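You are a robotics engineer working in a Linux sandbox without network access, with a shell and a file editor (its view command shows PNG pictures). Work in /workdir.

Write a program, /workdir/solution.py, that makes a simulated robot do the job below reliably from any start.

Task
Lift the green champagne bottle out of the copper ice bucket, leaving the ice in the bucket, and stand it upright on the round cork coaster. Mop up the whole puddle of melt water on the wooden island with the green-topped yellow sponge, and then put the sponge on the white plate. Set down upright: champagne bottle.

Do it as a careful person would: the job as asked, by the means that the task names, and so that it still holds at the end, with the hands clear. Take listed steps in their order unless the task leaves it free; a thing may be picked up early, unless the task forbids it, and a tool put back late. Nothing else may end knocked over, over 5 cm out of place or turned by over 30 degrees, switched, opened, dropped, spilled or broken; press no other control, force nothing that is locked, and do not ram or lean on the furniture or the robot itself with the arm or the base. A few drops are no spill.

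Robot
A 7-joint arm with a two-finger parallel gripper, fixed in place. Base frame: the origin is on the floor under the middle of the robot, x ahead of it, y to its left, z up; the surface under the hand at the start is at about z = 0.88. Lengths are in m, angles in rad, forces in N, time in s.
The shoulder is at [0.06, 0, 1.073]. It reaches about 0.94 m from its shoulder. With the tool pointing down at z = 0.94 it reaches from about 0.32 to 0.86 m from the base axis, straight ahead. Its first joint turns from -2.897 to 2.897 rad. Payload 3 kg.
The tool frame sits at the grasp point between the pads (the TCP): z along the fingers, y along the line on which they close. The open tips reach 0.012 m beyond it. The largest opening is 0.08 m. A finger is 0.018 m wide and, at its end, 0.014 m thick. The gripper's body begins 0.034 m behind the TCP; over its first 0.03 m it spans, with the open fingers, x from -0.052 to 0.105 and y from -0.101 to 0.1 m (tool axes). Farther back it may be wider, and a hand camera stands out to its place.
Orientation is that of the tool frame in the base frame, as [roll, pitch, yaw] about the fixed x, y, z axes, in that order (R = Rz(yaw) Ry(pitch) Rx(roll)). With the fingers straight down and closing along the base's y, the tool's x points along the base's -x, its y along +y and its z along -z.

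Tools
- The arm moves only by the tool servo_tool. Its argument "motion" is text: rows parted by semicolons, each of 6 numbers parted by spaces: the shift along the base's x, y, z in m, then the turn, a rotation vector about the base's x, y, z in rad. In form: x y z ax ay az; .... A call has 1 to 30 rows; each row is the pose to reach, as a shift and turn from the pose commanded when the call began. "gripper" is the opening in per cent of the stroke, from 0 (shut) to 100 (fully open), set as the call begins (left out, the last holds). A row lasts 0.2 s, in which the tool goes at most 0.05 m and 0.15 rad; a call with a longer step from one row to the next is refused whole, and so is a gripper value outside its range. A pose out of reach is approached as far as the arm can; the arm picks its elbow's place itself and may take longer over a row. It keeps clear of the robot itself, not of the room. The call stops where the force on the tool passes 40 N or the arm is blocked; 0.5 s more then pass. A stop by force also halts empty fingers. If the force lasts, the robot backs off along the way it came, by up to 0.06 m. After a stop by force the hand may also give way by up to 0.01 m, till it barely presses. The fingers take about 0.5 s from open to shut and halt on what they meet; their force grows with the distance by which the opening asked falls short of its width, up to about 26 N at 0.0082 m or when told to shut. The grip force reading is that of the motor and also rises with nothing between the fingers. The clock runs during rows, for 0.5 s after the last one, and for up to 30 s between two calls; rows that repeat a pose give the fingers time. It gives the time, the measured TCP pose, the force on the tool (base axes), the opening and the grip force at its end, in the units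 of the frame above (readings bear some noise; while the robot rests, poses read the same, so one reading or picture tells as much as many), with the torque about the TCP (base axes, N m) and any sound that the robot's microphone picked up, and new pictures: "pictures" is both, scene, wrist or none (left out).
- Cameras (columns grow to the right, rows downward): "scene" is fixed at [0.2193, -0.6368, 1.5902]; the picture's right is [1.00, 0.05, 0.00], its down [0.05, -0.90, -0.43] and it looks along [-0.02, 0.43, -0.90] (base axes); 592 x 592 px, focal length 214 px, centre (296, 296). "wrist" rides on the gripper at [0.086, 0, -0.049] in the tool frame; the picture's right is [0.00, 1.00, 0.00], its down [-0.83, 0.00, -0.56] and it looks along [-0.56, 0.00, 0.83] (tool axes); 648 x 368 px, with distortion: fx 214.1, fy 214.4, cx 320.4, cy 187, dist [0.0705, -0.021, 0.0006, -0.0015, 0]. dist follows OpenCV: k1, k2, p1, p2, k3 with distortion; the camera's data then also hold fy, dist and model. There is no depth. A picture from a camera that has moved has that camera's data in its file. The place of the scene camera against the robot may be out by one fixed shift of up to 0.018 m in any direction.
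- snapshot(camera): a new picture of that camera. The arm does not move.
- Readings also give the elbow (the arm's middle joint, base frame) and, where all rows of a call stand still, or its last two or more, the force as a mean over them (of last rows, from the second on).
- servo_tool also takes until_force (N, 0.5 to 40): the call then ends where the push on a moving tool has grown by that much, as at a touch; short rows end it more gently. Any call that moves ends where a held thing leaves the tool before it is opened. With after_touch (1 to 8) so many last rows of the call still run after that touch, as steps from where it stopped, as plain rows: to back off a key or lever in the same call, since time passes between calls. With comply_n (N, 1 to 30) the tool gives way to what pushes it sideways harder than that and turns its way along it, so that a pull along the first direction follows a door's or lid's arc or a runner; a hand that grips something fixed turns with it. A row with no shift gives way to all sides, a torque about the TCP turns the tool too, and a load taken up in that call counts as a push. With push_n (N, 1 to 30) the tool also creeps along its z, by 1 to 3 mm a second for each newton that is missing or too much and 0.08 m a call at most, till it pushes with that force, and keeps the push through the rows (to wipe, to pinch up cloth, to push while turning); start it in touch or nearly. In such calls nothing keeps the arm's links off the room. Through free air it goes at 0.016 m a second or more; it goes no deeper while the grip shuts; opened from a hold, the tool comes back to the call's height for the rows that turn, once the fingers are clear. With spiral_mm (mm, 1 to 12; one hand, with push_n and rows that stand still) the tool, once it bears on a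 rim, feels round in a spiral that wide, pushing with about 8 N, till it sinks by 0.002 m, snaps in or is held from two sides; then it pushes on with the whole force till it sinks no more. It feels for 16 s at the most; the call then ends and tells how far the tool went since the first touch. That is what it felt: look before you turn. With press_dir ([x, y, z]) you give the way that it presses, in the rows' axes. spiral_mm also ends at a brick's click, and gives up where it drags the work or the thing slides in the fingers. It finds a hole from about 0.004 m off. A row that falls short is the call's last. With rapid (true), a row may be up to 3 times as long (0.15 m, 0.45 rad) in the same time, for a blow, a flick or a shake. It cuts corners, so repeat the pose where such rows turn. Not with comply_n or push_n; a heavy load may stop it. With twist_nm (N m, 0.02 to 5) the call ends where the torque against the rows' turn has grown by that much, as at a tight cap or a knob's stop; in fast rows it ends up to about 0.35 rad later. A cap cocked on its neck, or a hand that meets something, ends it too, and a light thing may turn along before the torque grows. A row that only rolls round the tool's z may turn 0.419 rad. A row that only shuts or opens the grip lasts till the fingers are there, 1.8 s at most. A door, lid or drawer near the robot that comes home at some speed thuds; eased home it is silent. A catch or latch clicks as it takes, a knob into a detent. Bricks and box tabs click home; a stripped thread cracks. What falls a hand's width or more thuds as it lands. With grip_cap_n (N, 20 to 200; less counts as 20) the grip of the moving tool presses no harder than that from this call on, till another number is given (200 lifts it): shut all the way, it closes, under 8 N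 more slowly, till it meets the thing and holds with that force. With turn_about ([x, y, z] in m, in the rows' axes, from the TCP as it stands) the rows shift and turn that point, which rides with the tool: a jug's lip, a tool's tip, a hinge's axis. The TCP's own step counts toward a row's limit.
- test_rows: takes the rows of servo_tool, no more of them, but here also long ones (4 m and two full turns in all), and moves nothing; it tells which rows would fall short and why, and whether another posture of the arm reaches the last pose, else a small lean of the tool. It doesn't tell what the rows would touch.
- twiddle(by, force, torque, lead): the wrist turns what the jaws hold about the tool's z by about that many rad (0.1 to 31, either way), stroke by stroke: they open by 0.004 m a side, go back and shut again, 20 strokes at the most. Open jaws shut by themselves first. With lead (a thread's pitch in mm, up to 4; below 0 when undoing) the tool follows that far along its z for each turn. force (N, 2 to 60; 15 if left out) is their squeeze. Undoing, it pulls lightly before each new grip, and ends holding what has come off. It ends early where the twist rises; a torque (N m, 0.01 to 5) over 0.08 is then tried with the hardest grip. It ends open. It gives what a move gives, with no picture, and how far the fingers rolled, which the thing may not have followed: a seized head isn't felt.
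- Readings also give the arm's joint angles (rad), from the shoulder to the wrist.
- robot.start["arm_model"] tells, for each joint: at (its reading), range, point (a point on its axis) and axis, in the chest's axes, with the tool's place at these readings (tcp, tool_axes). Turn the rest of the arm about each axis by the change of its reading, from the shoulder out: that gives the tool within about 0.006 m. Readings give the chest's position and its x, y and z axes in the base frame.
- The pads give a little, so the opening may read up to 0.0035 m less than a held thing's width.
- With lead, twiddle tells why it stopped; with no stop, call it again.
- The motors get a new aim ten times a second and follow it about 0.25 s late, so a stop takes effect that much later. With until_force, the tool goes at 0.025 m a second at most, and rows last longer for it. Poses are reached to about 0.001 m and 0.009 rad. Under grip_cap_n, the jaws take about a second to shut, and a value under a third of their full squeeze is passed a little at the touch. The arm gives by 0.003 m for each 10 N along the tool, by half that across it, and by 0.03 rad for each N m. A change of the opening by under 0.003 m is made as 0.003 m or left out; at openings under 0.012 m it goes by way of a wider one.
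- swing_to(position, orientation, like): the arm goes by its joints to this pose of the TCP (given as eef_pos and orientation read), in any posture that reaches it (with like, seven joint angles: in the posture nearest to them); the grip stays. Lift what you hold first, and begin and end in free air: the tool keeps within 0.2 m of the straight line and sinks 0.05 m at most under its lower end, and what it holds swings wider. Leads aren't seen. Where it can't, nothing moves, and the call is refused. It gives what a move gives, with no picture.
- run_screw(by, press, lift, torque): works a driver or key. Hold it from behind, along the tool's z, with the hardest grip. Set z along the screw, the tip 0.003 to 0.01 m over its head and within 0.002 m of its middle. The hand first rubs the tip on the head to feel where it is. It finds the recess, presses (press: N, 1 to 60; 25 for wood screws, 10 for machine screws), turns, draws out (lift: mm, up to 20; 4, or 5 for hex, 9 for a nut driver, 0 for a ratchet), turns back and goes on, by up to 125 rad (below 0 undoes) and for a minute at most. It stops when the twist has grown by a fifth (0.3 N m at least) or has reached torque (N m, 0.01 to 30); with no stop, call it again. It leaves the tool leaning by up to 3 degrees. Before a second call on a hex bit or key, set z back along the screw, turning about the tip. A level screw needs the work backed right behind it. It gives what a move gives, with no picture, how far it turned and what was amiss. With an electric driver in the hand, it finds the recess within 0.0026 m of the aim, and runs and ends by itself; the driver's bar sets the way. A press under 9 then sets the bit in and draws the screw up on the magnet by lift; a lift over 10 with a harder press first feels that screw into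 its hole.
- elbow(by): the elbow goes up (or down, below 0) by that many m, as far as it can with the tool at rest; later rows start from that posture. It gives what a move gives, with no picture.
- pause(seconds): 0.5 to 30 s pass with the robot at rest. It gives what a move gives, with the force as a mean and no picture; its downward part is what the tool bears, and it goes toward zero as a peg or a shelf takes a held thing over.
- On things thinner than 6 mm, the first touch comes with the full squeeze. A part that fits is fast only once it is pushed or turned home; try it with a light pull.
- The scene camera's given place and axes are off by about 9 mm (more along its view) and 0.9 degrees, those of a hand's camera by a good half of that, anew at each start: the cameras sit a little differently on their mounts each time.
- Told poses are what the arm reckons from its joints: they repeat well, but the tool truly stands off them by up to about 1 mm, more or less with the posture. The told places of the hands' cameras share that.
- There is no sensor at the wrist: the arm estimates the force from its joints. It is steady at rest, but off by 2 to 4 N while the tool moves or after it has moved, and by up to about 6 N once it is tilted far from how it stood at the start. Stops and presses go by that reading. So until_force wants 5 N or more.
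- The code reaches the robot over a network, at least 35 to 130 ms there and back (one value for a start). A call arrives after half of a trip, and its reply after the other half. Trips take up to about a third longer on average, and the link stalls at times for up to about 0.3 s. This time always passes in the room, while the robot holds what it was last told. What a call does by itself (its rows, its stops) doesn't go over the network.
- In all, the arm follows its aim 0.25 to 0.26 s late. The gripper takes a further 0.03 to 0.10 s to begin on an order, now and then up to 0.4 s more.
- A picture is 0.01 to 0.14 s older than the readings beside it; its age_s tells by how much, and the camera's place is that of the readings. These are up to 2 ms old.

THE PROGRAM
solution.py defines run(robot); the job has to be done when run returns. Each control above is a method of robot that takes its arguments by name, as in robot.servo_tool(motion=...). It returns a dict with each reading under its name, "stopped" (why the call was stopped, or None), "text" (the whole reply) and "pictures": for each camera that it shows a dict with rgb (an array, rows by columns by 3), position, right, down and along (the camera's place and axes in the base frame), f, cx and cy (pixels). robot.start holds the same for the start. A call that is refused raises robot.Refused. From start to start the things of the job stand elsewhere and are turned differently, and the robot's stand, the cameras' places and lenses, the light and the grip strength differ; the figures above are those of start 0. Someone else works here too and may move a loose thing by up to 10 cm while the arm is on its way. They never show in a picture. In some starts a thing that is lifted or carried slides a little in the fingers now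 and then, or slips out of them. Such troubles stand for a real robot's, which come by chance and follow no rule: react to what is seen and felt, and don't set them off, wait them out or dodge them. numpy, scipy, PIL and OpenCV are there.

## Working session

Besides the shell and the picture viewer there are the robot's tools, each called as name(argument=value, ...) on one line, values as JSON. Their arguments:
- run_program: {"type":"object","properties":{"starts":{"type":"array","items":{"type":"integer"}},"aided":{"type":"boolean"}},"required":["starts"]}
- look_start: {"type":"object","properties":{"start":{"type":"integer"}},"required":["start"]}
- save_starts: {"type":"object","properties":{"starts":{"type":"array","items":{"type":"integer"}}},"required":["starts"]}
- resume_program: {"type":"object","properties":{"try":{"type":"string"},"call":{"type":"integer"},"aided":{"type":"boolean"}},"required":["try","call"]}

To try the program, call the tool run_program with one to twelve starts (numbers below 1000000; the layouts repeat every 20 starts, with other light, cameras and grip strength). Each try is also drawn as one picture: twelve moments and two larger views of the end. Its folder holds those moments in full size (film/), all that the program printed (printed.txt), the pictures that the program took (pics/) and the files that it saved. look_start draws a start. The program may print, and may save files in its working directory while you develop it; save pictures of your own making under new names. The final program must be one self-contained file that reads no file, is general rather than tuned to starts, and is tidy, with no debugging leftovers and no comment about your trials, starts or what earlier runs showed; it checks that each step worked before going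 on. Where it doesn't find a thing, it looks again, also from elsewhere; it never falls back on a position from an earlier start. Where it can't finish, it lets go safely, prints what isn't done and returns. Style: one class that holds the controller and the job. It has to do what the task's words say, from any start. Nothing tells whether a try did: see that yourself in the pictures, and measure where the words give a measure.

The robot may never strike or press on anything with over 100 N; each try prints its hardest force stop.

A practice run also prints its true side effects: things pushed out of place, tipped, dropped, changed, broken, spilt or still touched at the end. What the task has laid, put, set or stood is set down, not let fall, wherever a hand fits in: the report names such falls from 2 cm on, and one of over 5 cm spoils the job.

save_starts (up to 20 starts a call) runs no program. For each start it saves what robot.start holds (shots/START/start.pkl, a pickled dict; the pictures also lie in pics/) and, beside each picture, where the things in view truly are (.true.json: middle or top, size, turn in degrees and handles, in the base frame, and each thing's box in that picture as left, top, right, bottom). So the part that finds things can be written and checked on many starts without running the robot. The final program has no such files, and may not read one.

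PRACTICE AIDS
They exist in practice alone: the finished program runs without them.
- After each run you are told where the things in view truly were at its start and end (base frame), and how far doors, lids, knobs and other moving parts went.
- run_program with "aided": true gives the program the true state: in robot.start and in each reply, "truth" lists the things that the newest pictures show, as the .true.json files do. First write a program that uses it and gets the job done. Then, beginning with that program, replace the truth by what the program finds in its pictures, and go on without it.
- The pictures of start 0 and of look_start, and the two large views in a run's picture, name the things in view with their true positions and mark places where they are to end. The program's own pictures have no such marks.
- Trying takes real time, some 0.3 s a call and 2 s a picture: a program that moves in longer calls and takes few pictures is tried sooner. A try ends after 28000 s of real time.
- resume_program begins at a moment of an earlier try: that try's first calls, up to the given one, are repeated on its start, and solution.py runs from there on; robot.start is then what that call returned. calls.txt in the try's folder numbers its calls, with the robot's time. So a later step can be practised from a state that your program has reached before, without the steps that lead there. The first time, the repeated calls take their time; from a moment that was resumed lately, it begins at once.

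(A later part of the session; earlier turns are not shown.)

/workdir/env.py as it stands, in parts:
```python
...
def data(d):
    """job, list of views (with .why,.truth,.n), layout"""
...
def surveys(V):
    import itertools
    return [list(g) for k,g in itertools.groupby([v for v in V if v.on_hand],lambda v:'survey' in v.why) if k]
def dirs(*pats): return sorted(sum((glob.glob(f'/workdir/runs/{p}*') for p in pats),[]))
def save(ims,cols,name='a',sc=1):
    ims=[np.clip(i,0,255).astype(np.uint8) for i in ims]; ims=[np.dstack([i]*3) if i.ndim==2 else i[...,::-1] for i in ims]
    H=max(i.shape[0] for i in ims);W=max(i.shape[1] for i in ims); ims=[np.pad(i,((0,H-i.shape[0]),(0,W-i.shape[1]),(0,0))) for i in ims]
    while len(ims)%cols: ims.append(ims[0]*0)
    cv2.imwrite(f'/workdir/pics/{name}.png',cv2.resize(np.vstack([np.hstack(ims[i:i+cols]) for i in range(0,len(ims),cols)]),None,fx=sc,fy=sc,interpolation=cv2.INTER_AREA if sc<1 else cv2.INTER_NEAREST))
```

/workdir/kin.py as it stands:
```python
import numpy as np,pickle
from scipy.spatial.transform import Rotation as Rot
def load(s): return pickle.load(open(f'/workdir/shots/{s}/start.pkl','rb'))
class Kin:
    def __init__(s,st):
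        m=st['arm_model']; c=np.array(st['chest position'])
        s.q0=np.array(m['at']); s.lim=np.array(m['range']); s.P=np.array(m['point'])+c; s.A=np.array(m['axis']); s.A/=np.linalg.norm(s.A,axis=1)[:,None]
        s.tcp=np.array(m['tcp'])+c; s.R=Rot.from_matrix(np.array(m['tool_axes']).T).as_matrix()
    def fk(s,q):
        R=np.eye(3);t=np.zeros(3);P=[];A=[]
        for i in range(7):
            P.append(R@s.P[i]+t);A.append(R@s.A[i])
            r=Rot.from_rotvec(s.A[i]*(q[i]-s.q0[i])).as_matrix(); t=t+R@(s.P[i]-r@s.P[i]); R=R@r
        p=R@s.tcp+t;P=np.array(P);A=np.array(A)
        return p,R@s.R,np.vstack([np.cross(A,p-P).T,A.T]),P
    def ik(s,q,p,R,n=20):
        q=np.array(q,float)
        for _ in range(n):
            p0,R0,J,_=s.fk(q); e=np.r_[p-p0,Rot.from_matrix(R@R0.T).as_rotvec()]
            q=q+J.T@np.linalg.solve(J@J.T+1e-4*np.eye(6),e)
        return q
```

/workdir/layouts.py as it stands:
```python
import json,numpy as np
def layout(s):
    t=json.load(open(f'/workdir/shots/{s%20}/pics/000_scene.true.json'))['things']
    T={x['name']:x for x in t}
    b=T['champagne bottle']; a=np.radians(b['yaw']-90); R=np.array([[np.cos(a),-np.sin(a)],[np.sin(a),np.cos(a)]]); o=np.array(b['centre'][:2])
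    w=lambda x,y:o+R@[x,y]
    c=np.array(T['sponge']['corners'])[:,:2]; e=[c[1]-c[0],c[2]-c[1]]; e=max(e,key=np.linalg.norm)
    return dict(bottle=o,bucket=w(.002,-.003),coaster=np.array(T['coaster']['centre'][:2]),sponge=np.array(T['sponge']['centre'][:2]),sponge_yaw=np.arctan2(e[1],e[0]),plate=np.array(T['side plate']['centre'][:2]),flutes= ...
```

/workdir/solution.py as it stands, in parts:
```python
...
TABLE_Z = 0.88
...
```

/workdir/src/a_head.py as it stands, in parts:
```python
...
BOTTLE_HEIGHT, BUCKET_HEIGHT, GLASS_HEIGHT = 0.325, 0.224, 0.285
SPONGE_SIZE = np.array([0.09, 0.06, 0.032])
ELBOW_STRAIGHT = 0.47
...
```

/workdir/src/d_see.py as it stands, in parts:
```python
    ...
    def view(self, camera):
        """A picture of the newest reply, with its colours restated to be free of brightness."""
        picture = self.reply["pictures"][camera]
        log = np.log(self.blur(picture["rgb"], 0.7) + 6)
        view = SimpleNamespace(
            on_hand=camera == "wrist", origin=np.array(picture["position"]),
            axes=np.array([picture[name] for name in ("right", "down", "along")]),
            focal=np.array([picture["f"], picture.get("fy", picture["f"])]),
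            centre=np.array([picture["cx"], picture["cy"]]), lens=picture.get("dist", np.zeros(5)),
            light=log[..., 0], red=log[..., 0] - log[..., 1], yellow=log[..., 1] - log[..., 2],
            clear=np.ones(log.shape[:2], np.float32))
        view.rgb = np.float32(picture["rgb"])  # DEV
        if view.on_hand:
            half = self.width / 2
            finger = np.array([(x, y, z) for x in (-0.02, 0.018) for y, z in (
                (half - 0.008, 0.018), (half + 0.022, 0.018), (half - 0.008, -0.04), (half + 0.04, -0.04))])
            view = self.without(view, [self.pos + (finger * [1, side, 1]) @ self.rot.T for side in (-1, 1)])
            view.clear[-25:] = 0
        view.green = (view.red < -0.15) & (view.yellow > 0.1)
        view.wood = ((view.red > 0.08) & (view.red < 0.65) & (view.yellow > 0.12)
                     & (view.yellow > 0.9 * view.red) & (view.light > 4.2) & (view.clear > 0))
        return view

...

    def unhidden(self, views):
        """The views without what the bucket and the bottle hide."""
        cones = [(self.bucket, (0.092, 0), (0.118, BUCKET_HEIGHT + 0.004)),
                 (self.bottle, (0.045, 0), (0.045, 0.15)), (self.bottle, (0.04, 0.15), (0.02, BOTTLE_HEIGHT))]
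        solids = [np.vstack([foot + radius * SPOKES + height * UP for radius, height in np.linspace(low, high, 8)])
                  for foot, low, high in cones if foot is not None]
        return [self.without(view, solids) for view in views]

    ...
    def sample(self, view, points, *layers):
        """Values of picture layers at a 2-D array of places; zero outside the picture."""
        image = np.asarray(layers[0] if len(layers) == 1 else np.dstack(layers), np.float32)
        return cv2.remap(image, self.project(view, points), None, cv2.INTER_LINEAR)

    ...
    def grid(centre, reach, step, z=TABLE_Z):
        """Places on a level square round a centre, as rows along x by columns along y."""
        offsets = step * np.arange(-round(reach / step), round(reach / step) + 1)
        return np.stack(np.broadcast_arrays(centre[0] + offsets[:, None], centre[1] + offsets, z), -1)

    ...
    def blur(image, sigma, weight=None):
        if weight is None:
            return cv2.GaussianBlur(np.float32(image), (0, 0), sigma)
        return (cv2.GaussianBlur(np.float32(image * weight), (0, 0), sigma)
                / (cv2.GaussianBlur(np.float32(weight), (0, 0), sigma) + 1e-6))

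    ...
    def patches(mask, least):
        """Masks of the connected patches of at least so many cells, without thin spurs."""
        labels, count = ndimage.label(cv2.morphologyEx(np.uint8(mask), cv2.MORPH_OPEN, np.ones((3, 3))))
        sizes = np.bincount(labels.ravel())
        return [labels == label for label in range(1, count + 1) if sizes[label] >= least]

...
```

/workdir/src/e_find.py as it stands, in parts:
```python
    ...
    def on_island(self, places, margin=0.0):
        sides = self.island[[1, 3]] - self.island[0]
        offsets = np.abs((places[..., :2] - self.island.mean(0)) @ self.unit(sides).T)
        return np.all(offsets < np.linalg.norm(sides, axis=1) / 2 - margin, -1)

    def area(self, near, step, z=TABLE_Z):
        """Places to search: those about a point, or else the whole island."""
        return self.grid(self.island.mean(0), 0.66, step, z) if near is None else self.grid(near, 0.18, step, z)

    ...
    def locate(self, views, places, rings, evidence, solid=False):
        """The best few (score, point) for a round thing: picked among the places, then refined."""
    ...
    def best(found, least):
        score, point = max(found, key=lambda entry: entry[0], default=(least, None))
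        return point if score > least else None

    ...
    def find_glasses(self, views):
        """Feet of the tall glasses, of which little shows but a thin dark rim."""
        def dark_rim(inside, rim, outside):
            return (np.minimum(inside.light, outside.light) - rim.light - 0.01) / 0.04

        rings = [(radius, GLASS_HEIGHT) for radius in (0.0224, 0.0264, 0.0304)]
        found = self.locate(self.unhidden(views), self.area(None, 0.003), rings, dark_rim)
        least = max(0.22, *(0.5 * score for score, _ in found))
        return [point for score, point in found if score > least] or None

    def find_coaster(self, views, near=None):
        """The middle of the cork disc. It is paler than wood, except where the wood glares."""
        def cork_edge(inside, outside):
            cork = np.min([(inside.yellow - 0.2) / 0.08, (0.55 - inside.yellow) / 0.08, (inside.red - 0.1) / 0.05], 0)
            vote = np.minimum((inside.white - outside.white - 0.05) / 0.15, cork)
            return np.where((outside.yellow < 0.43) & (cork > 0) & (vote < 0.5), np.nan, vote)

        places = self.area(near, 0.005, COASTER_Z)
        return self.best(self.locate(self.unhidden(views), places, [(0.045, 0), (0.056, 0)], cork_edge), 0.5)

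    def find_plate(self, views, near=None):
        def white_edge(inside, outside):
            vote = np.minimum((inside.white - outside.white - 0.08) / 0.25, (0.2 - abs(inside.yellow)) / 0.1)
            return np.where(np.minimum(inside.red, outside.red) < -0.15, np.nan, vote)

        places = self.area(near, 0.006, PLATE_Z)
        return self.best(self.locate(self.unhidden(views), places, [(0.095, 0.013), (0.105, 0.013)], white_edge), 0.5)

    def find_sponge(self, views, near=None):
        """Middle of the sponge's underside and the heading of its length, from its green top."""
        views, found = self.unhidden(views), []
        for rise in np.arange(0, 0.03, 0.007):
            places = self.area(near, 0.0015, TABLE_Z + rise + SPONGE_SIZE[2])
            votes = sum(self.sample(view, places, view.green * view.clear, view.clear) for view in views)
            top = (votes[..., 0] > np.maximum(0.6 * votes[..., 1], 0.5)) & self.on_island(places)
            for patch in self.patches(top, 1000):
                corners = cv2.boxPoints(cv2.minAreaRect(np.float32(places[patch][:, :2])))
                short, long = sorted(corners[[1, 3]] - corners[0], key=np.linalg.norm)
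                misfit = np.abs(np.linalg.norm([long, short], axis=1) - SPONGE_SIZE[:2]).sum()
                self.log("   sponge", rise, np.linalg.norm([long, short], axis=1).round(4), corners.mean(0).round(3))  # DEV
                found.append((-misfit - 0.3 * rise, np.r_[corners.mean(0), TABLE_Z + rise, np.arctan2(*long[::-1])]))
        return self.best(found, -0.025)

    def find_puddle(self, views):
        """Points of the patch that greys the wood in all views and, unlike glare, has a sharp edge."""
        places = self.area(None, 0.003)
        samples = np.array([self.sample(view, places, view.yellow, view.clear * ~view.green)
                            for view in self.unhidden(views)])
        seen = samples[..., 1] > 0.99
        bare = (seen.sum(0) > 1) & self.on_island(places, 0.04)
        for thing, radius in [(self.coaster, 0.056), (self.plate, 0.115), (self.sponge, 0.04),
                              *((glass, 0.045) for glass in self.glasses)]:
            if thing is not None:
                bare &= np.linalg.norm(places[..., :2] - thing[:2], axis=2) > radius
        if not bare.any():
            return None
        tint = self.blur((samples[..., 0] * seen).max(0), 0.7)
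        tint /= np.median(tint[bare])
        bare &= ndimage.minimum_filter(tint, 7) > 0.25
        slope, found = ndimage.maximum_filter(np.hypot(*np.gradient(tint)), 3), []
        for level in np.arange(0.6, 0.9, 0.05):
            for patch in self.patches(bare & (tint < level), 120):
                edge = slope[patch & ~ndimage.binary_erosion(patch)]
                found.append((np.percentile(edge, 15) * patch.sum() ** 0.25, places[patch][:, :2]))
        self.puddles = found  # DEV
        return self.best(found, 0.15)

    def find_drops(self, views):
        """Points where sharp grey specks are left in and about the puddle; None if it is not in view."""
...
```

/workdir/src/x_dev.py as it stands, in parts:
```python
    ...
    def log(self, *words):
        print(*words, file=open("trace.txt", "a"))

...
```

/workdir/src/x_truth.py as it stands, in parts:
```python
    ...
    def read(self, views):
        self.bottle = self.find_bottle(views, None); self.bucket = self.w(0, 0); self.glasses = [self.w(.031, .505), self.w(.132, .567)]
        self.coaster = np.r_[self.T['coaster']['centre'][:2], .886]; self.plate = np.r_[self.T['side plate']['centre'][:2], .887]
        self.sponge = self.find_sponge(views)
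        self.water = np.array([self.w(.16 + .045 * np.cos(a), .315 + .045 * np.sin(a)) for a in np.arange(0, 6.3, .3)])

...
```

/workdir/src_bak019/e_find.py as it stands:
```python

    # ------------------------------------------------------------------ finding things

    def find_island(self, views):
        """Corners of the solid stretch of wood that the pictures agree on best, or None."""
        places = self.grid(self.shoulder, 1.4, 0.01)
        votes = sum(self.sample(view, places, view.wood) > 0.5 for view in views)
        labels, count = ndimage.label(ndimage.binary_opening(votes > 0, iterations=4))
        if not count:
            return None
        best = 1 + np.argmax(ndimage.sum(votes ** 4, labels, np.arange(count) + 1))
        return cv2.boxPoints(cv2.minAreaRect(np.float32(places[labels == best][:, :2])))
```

```bash
cd /workdir; cat >> env.py <<'E'
def known(j,L,placed=False):
    j.bucket=np.r_[L['bucket'],.88]; j.bottle=np.r_[L['coaster'],.886] if placed else np.r_[L['bottle'],.97]; j.coaster=np.r_[L['coaster'],.886]; j.plate=np.r_[L['plate'],.887]
    j.glasses=[np.r_[f,.88] for f in L['flutes']]; j.sponge=np.r_[L['sponge'],.88,L['sponge_yaw']]
E
cat > t1.py <<'E'
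from env import *
ims=[];B=[]
for d in dirs('020_start110','020_start112','020_start114','020_start116'):
    j,V,L=data(d); S=surveys(V); known(j,L); j.find_puddle(S[0]); W=j.unhidden(S[0])
    print(d[-3:],[(round(s,2),len(q),((q.mean(0)-L['bottle'])@L['R']).round(2).tolist()) for s,q in sorted(j.puddles,key=lambda e:-e[0])[:4]].__repr__().replace('np.float32','').replace('np.float64',''))
    P=j.grid((0.28,.34),.4,.0025); P[...,:2]=P[...,:2]@L['R'].T+L['bottle']
    M=np.array([j.sample(v,P,v.yellow,v.clear*~v.green) for v in W]); seen=M[...,1]>.99; y=j.blur((M[...,0]*seen).max(0),.7)
    ims.append(y*330)
    for v in S[0]:
        a=j.sample(v,j.grid(L['sponge'],.08,.00125,.912),v.rgb,v.green); m=a[...,3]>.5; a=a[...,:3]; a[m&~ndimage.binary_erosion(m)]=(255,0,0); B.append(a[:128,:128])
save([np.hstack(ims),np.vstack([np.hstack(B[:10]),np.hstack(B[10:])])],1,'a',1.1)
E
python t1.py 2>&1 | grep -v -i warn
```

```text
110 [((0.3), 696, [0.16, 0.32]), ((0.3), 632, [0.16, 0.32]), ((0.29), 573, [0.16, 0.32]), ((0.28), 803, [0.16, 0.32])]
112 [((0.25), 160, [0.12, 0.64]), ((0.23), 121, [0.12, 0.64]), ((0.21), 552, [0.16, 0.32]), ((0.21), 638, [0.16, 0.32])]
114 [((0.28), 259, [0.09, 0.63]), ((0.26), 609, [0.16, 0.32]), ((0.23), 532, [0.16, 0.32]), ((0.23), 714, [0.16, 0.32])]
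116 [((0.31), 658, [0.16, 0.32]), ((0.3), 602, [0.16, 0.32]), ((0.28), 532, [0.16, 0.32]), ((0.28), 761, [0.16, 0.32])]
```

View /workdir/pics/a.png

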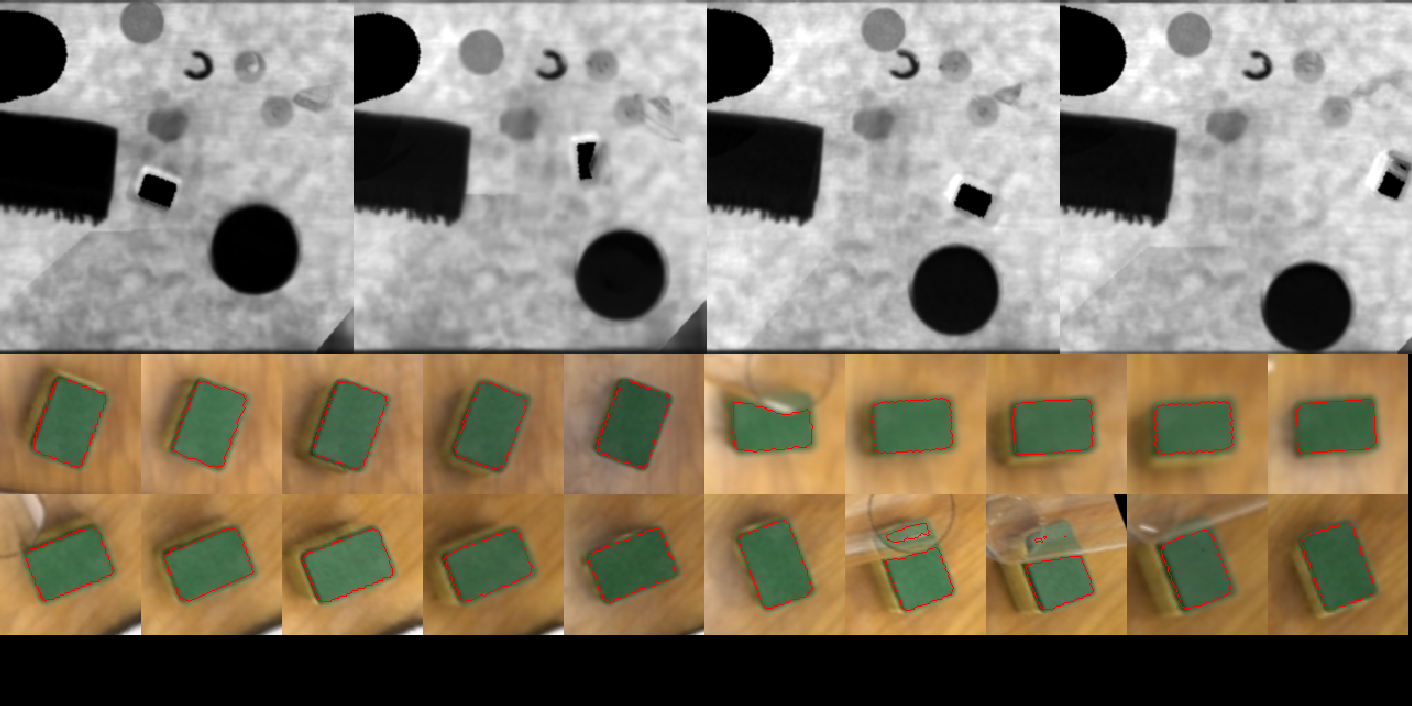

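```bash
cd /workdir; python - <<'E'
p='/workdir/src/d_see.py'; s=open(p).read()
s=s.replace('''    def unhidden(self, views):
        """The views without what the bucket and the bottle hide."""''','''    def unhidden(self, views, through_glass=False):
        """The views without what the tall things hide."""''')
s=s.replace('''BOTTLE_HEIGHT))]
        solids''','''BOTTLE_HEIGHT))]
        if not through_glass:
            cones += [(glass, (0.027, 0.1), (0.038, GLASS_HEIGHT)) for glass in self.glasses]
        solids''')
s=s.replace("(view.red < -0.15) & (view.yellow > 0.1)","(view.red < -0.09) & (view.yellow > 0.12)")
open(p,'w').write(s)
p='/workdir/src/e_find.py'; s=open(p).read()
s=s.replace("self.locate(self.unhidden(views), self.area(None, 0.003)","self.locate(self.unhidden(views, through_glass=True), self.area(None, 0.003)")
s=s.replace("(tint < level), 120)","(tint < level), 150)").replace("patch.sum() ** 0.25","np.sqrt(patch.sum())").replace("self.best(found, 0.15)","self.best(found, 0.55)")
s=s.replace("np.maximum(0.6 * votes[..., 1], 0.5)","np.maximum(0.55 * votes[..., 1], 0.5)")
open(p,'w').write(s)
E
sed -i 's/SPONGE_SIZE = np.array(\[0.09, 0.06, 0.032\])/SPONGE_SIZE = np.array([0.09, 0.06, 0.029])/' src/a_head.py
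cat > t5.py <<'E'
from env import *
from multiprocessing import Pool
cv2.setNumThreads(1)
def f(d):
    j,V,L=data(d); S=surveys(V); out=d[-3:]
    for k,W in enumerate(S[:2]):
        known(j,L,k); p=j.find_sponge(W); j.puddle=j.find_puddle(W)
        out+=' |sp '+('--' if p is None else 'z%d e%.0f'%((p[2]-.8799)*1000,1000*np.linalg.norm(p[:2]-L['sponge'])))
        g=[s for s,q in j.puddles if np.linalg.norm(q.mean(0)-L['puddle'])<.03]; b=[s for s,q in j.puddles if np.linalg.norm(q.mean(0)-L['puddle'])>=.03]
        out+=' pu %.2f %.2f n%d'%(max(g+[0]),max(b+[0]),0 if j.puddle is None else len(j.puddle))
    out+=' |drops '+' '.join('%4s'%(None if r is None else len(r)) for r in [j.find_drops([v]) for v in V if 'peek' in v.why])
    for v in V[-2:]:
        p=j.find_plate([v],j.plate); t=v.truth.get('side plate',{'centre':L['plate']})['centre'][:2]; out+=' |pl %.2f %.2f '%tuple(j.scores[:2])+('--' if p is None else 'e%.0f'%(1000*np.linalg.norm(p[:2]-t)))
    p=j.find_sponge([v],j.plate); t=v.truth['sponge']['centre']; out+=' |sp '+('--' if p is None else 'z%d e%.0f'%((p[2]-.8799)*1000,1000*np.linalg.norm(p[:2]-t[:2])))
    out+=' |scene'
    for v in V:
        if not v.on_hand:
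            known(j,L,v.n>0); p=j.find_coaster([v],j.coaster); out+=' %.2f '%j.scores[0]+('--' if p is None else 'e%.0f'%(1000*np.linalg.norm(p[:2]-L['coaster'])))
    return out
print('\n'.join(Pool(2).map(f,dirs(*sys.argv[1:]))))
E
export OMP_NUM_THREADS=1 OPENBLAS_NUM_THREADS=1; time python t5.py 020 019
```

```text
100 |sp z14 e6 pu 1.47 1.36 n600 |sp z0 e2 pu 1.45 1.39 n622 |drops  360  266    0 |pl 0.77 0.18 e4 |pl 0.75 0.22 e4 |sp z0 e2 |scene 0.87 e15 0.48 -- 0.59 e170
101 |sp z0 e1 pu 1.66 1.15 n608 |sp z0 e2 pu 1.56 1.24 n603 |drops  376  313    0 |pl 0.82 0.36 e1 |pl 0.82 0.37 e0 |sp z21 e1 |scene 0.87 e34 0.78 e34 0.57 e34
103 |sp z0 e1 pu 1.27 1.62 n329 |sp z0 e1 pu 1.36 1.20 n674 |drops  567  342    0 |pl 0.80 0.13 e2 |pl 0.78 0.36 e1 |sp z14 e2 |scene 0.87 e10 0.78 e11 0.77 e11
104 |sp z0 e4 pu 1.53 1.35 n680 |sp z7 e2 pu 1.54 1.67 n6568 |drops None None None |pl 0.80 0.22 e0 |pl 0.83 0.25 e4 |sp z21 e6 |scene 0.87 e21 0.53 e23 0.48 --
105 |sp z14 e9 pu 1.65 1.50 n630 |sp z7 e5 pu 1.64 1.41 n636 |drops  519  356    0 |pl 0.81 0.22 e0 |pl 0.81 0.34 e0 |sp z14 e1 |scene 0.86 e12 0.71 e14 0.66 e11
107 |sp z0 e2 pu 1.62 1.29 n645 |sp z7 e4 pu 1.68 1.25 n648 |drops  553  278    0 |pl 0.81 0.13 e1 |pl 0.78 0.22 e1 |sp z7 e1 |scene 0.87 e23 0.53 e187 0.61 e191
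108 |sp z7 e4 pu 1.17 1.56 n3509 |sp z0 e0 pu 1.13 1.39 n3248 |drops None None None |pl 0.81 0.10 e2 |pl 0.80 0.22 e2 |sp z21 e4 |scene 0.76 e15 0.65 e136 0.66 e137
109 |sp z0 e3 pu 1.47 1.07 n601 |sp z0 e3 pu 1.70 1.12 n672 |drops  604  364    0 |pl 0.81 0.22 e1 |pl 0.78 0.22 e1 |sp z21 e2 |scene 0.84 e3 0.69 e5 0.69 e5
111 |sp z0 e0 pu 1.58 1.37 n640 |sp z0 e0 pu 1.58 1.24 n663 |drops  454  239    0 |pl 0.78 0.22 e0 |pl 0.75 0.36 e1 |sp z14 e0 |scene 0.86 e20 0.66 e22 0.66 e23
rt2 |sp z14 e7 pu 1.66 1.30 n622 |sp z0 e1 pu 1.53 1.31 n638 |drops  495  539   22 |pl 0.52 0.26 e1 |pl 0.80 0.18 e0 |sp z14 e13 |scene 0.87 e22 0.77 e21 0.56 e23
110 |sp z7 e5 pu 1.55 1.95 n8487 |sp z7 e5 pu 1.57 1.86 n7879 |drops None None None |pl 0.80 0.22 e1 |pl 0.81 0.03 e1 |sp z21 e2 |scene 0.84 e5 0.68 e6 0.66 e5
112 |sp z0 e3 pu 1.06 1.06 n3415 |sp z0 e3 pu 1.15 1.07 n584 |drops  419  199    0 |pl 0.82 0.16 e2 |pl 0.81 0.22 e2 |sp z21 e2 |scene 0.69 e18 0.64 e94 0.64 e96
114 |sp z0 e2 pu 1.33 1.28 n608 |sp z14 e12 pu 1.32 1.24 n710 |drops  546  148    0 |pl 0.78 0.12 e2 |pl 0.77 0.14 e2 |sp z0 e2 |scene 0.87 e21 0.71 e21 0.69 e19
115 |sp z0 e2 pu 1.54 1.49 n682 |sp z0 e2 pu 1.68 2.14 n11399 |drops None None None |pl 0.81 0.15 e1 |pl 0.80 0.30 e1 |sp z14 e1 |scene 0.85 e14 0.58 e14 0.58 e15
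116 |sp z0 e1 pu 1.56 1.35 n658 |sp z7 e3 pu 1.43 1.17 n653 |drops  532  390   23 |pl 0.81 0.22 e2 |pl 0.80 0.22 e2 |sp z21 e2 |scene 0.86 e7 0.59 e8 0.63 e8
117 |sp z14 e9 pu 1.29 1.53 n4500 |sp z14 e10 pu 1.28 1.59 n4301 |drops None None None |pl 0.81 0.22 e2 |pl 0.80 0.28 e2 |sp z14 e1 |scene 0.87 e12 0.42 -- 0.36 --
118 |sp z7 e7 pu 1.17 1.26 n3883 |sp z7 e7 pu 1.35 1.49 n4543 |drops None None None |pl 0.82 0.22 e1 |pl 0.82 0.35 e2 |sp z21 e3 |scene 0.87 e8 0.42 -- 0.47 --
119 |sp z14 e8 pu 1.86 1.33 n695 |sp z7 e2 pu 1.89 1.50 n674 |drops  690  426   56 |pl 0.55 0.22 e5 |pl 0.84 0.34 e4 |sp z0 e5 |scene 0.87 e15 0.45 -- 0.47 --
real	1m7.280s
user	1m49.652s
sys	0m4.567s
```

```bash
cd /workdir; python - <<'E'
p='/workdir/src/e_find.py'; s=open(p).read()
a=s.index("    def find_coaster"); b=s.index("    def find_plate")
s=s[:a]+'''    def cork_discs(self, views, near=None):
        """Likely places of the coaster. Cork is paler than wood, except where the wood glares."""
        def cork_edge(inside, outside):
            cork = np.min([(inside.yellow - 0.2) / 0.08, (0.55 - inside.yellow) / 0.08, (inside.red - 0.1) / 0.05], 0)
            vote = np.minimum((inside.white - outside.white - 0.05) / 0.15, cork)
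            return np.where((outside.yellow < 0.43) & (cork > 0) & (vote < 0.5), np.nan, vote)

        places = self.area(near, 0.005, COASTER_Z)
        return self.locate(self.unhidden(views), places, [(0.045, 0), (0.056, 0)], cork_edge)

    def find_coaster(self, views):
        return self.best(self.cork_discs(views), 0.5)

'''+s[b:]
s=s.replace("white_edge), 0.5)","white_edge), 0.45)")
a=s.index("    def find_sponge"); b=s.index("    def find_puddle")
s=s[:a]+'''    def find_sponge(self, views, near=None):
        """Middle of the sponge's underside and the heading of its length, from its green top.

        Its height is the one at which the views agree best, unless a point near it is given.
        """
        views, found = self.unhidden(views), []
        for base in np.arange(TABLE_Z, TABLE_Z + 0.03, 0.007) if near is None else near[2:3]:
            places = self.area(near, 0.0015, base + SPONGE_SIZE[2])
            votes = sum(self.sample(view, places, view.green * view.clear, view.clear) for view in views)
            share = votes[..., 0] / np.maximum(votes[..., 1], 1) * self.on_island(places)
            for patch in self.patches(share > 0.55, 1000):
                corners = cv2.boxPoints(cv2.minAreaRect(np.float32(places[patch][:, :2])))
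                short, long = sorted(corners[[1, 3]] - corners[0], key=np.linalg.norm)
                self.log("   sponge", base, np.linalg.norm([long, short], axis=1).round(4), corners.mean(0).round(3))  # DEV
                if np.abs(np.linalg.norm([long, short], axis=1) - SPONGE_SIZE[:2]).max() < 0.018:
                    about = share[ndimage.maximum_filter(patch, 21)]
                    found.append((np.average(about, weights=about) - 1.5 * (base - TABLE_Z),
                                  np.r_[corners.mean(0), base, np.arctan2(long[1], long[0])]))
        return self.best(found, 0.6)

'''+s[b:]
s=s.replace('''        slope, found = ndimage.maximum_filter(np.hypot(*np.gradient(tint)), 3), []
''','''        slope, found = ndimage.maximum_filter(np.hypot(*np.gradient(self.blur(tint, 1))), 3), []
''')
s=s.replace("np.percentile(edge, 15) * np.sqrt(patch.sum())","np.percentile(edge, 15) * min(1, patch.sum() / 400)").replace("self.best(found, 0.55)","self.best(found, 0.022)")
open(p,'w').write(s)
s=open('t5.py').read()
s=s[:s.index("    for v in V[-2:]")]+"    v=V[-1]; p=j.find_sponge([v],j.plate); t=v.truth['sponge']['centre']; out+=' |sp '+('--' if p is None else 'e%.0f'%(1000*np.linalg.norm(p[:2]-t[:2])))\n"+s[s.index("    return out"):]
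s=s.replace("pu %.2f %.2f","pu %.3f %.3f")
open('t5.py','w').write(s)
E
export OMP_NUM_THREADS=1 OPENBLAS_NUM_THREADS=1; time python t5.py 020 019; grep -h "look<peek" runs/0{19,20}*/trace.txt | grep -o "g=[0-9.]*" | sort | sed -n '1p;$p'
cat > t1.py <<'E'
from env import *
for d in dirs('019','020'):
    j,V,L=data(d); S=surveys(V); v=[v for v in V if v.held=='bottle'][-1]; R=Rotation.from_euler('xyz',v.reply['orientation']).as_matrix()
    T={}; [T.update(w.truth) for w in S[1]]; e=np.array(T['champagne bottle']['centre'][:2])-L['coaster']; print('(%d %d w%d)'%(e@R[:2,2]*1000,e@R[:2,1]*1000,v.reply['gripper_width']*1e4),end=' ')
E
python t1.py
```

```text
100 |sp z0 e1 pu 0.054 0.023 n600 |sp z0 e2 pu 0.052 0.023 n622 |drops  360  266    0 |sp e3
101 |sp z0 e1 pu 0.059 0.027 n608 |sp z0 e2 pu 0.057 0.026 n603 |drops  376  313    0 |sp e3
103 |sp z0 e1 pu 0.045 0.054 n329 |sp z0 e1 pu 0.051 0.023 n592 |drops  561  339    0 |sp e3
104 |sp z0 e4 pu 0.055 0.020 n605 |sp z0 e4 pu 0.054 0.023 n651 |drops  565  482    0 |sp e5
105 |sp z0 e1 pu 0.060 0.021 n630 |sp z0 e1 pu 0.058 0.019 n561 |drops  513  340    0 |sp e3
107 |sp z0 e2 pu 0.057 0.019 n645 |sp z0 e2 pu 0.058 0.021 n648 |drops  553  278    0 |sp e1
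108 |sp z0 e1 pu 0.043 0.024 n607 |sp z0 e0 pu 0.040 0.023 n554 |drops  400  204    0 |sp e3
109 |sp z0 e3 pu 0.054 0.017 n601 |sp z0 e3 pu 0.058 0.027 n672 |drops  604  364    0 |sp e3
111 |sp z0 e0 pu 0.055 0.021 n640 |sp z0 e0 pu 0.054 0.017 n663 |drops  454  239    0 |sp e2
rt2 |sp z0 e0 pu 0.058 0.022 n622 |sp z0 e1 pu 0.055 0.023 n638 |drops  495  539   22 |sp e2
110 |sp z0 e1 pu 0.055 0.031 n572 |sp z0 e1 pu 0.056 0.023 n626 |drops  529  338    0 |sp --
112 |sp z0 e3 pu 0.041 0.018 n550 |sp z0 e3 pu 0.043 0.023 n584 |drops  419  199    0 |sp e3
114 |sp z0 e2 pu 0.049 0.021 n608 |sp z0 e2 pu 0.048 0.023 n614 |drops  550  143    0 |sp e3
115 |sp z0 e2 pu 0.056 0.023 n615 |sp z0 e2 pu 0.057 0.024 n623 |drops  544  315    0 |sp e2
116 |sp z0 e1 pu 0.054 0.020 n658 |sp z0 e2 pu 0.051 0.021 n589 |drops  539  390    0 |sp e3
117 |sp z0 e0 pu 0.047 0.026 n536 |sp z0 e0 pu 0.048 0.028 n494 |drops  702  381    0 |sp e2
118 |sp z0 e2 pu 0.043 0.020 n624 |sp z0 e2 pu 0.049 0.032 n557 |drops  359  439    0 |sp e2
119 |sp z0 e3 pu 0.064 0.023 n636 |sp z0 e3 pu 0.064 0.026 n612 |drops  687  423   51 |sp e7
g=6.1
g=7.9
(9 4 w343) (-10 0 w314) (6 0 w329) (6 -1 w337) (6 2 w336) (8 0 w337) (-11 1 w310) (13 1 w336) (5 -2 w337) (-3 0 w308) (7 0 w341) (4 0 w336) (2 0 w335) (7 -1 w341) (9 0 w343) (6 -1 w342) (10 4 w342) (8 -3 w343) 
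real	0m39.843s
user	1m6.612s
sys	0m5.103s
```

```bash
cd /workdir; cat > t1.py <<'E'
from env import *
ims=[]
for d,k in (('019_start103',0),('020_start110',0),('020_start118',1)):
    j,V,L=data('runs/'+d); S=surveys(V); known(j,L,k); j.find_puddle(S[k]); W=j.unhidden(S[k])
    s,q=max([e for e in j.puddles if np.linalg.norm(e[1].mean(0)-L['puddle'])>.03],key=lambda e:e[0]); print(s,len(q),(q.mean(0)-L['bottle'])@L['R'])
    P=j.grid(q.mean(0),.1,.0015); M=np.array([j.sample(v,P,v.yellow,v.clear*~v.green) for v in W]); seen=M[...,1]>.99
    ims+=[(M[...,0]*seen).max(0)*330]+[j.sample(v,P,v.rgb*(.4+.6*v.clear[...,None])) for v in (W+W)[:5]]
save(ims,6,'a',1)
E
python t1.py 2>&1 | grep -v -i warn
```

```text
0.053681571576744316 329 [ 0.639 -0.066]
0.030863078 662 [0.625 0.75 ]
0.03167181 423 [-0.01   0.152]
```

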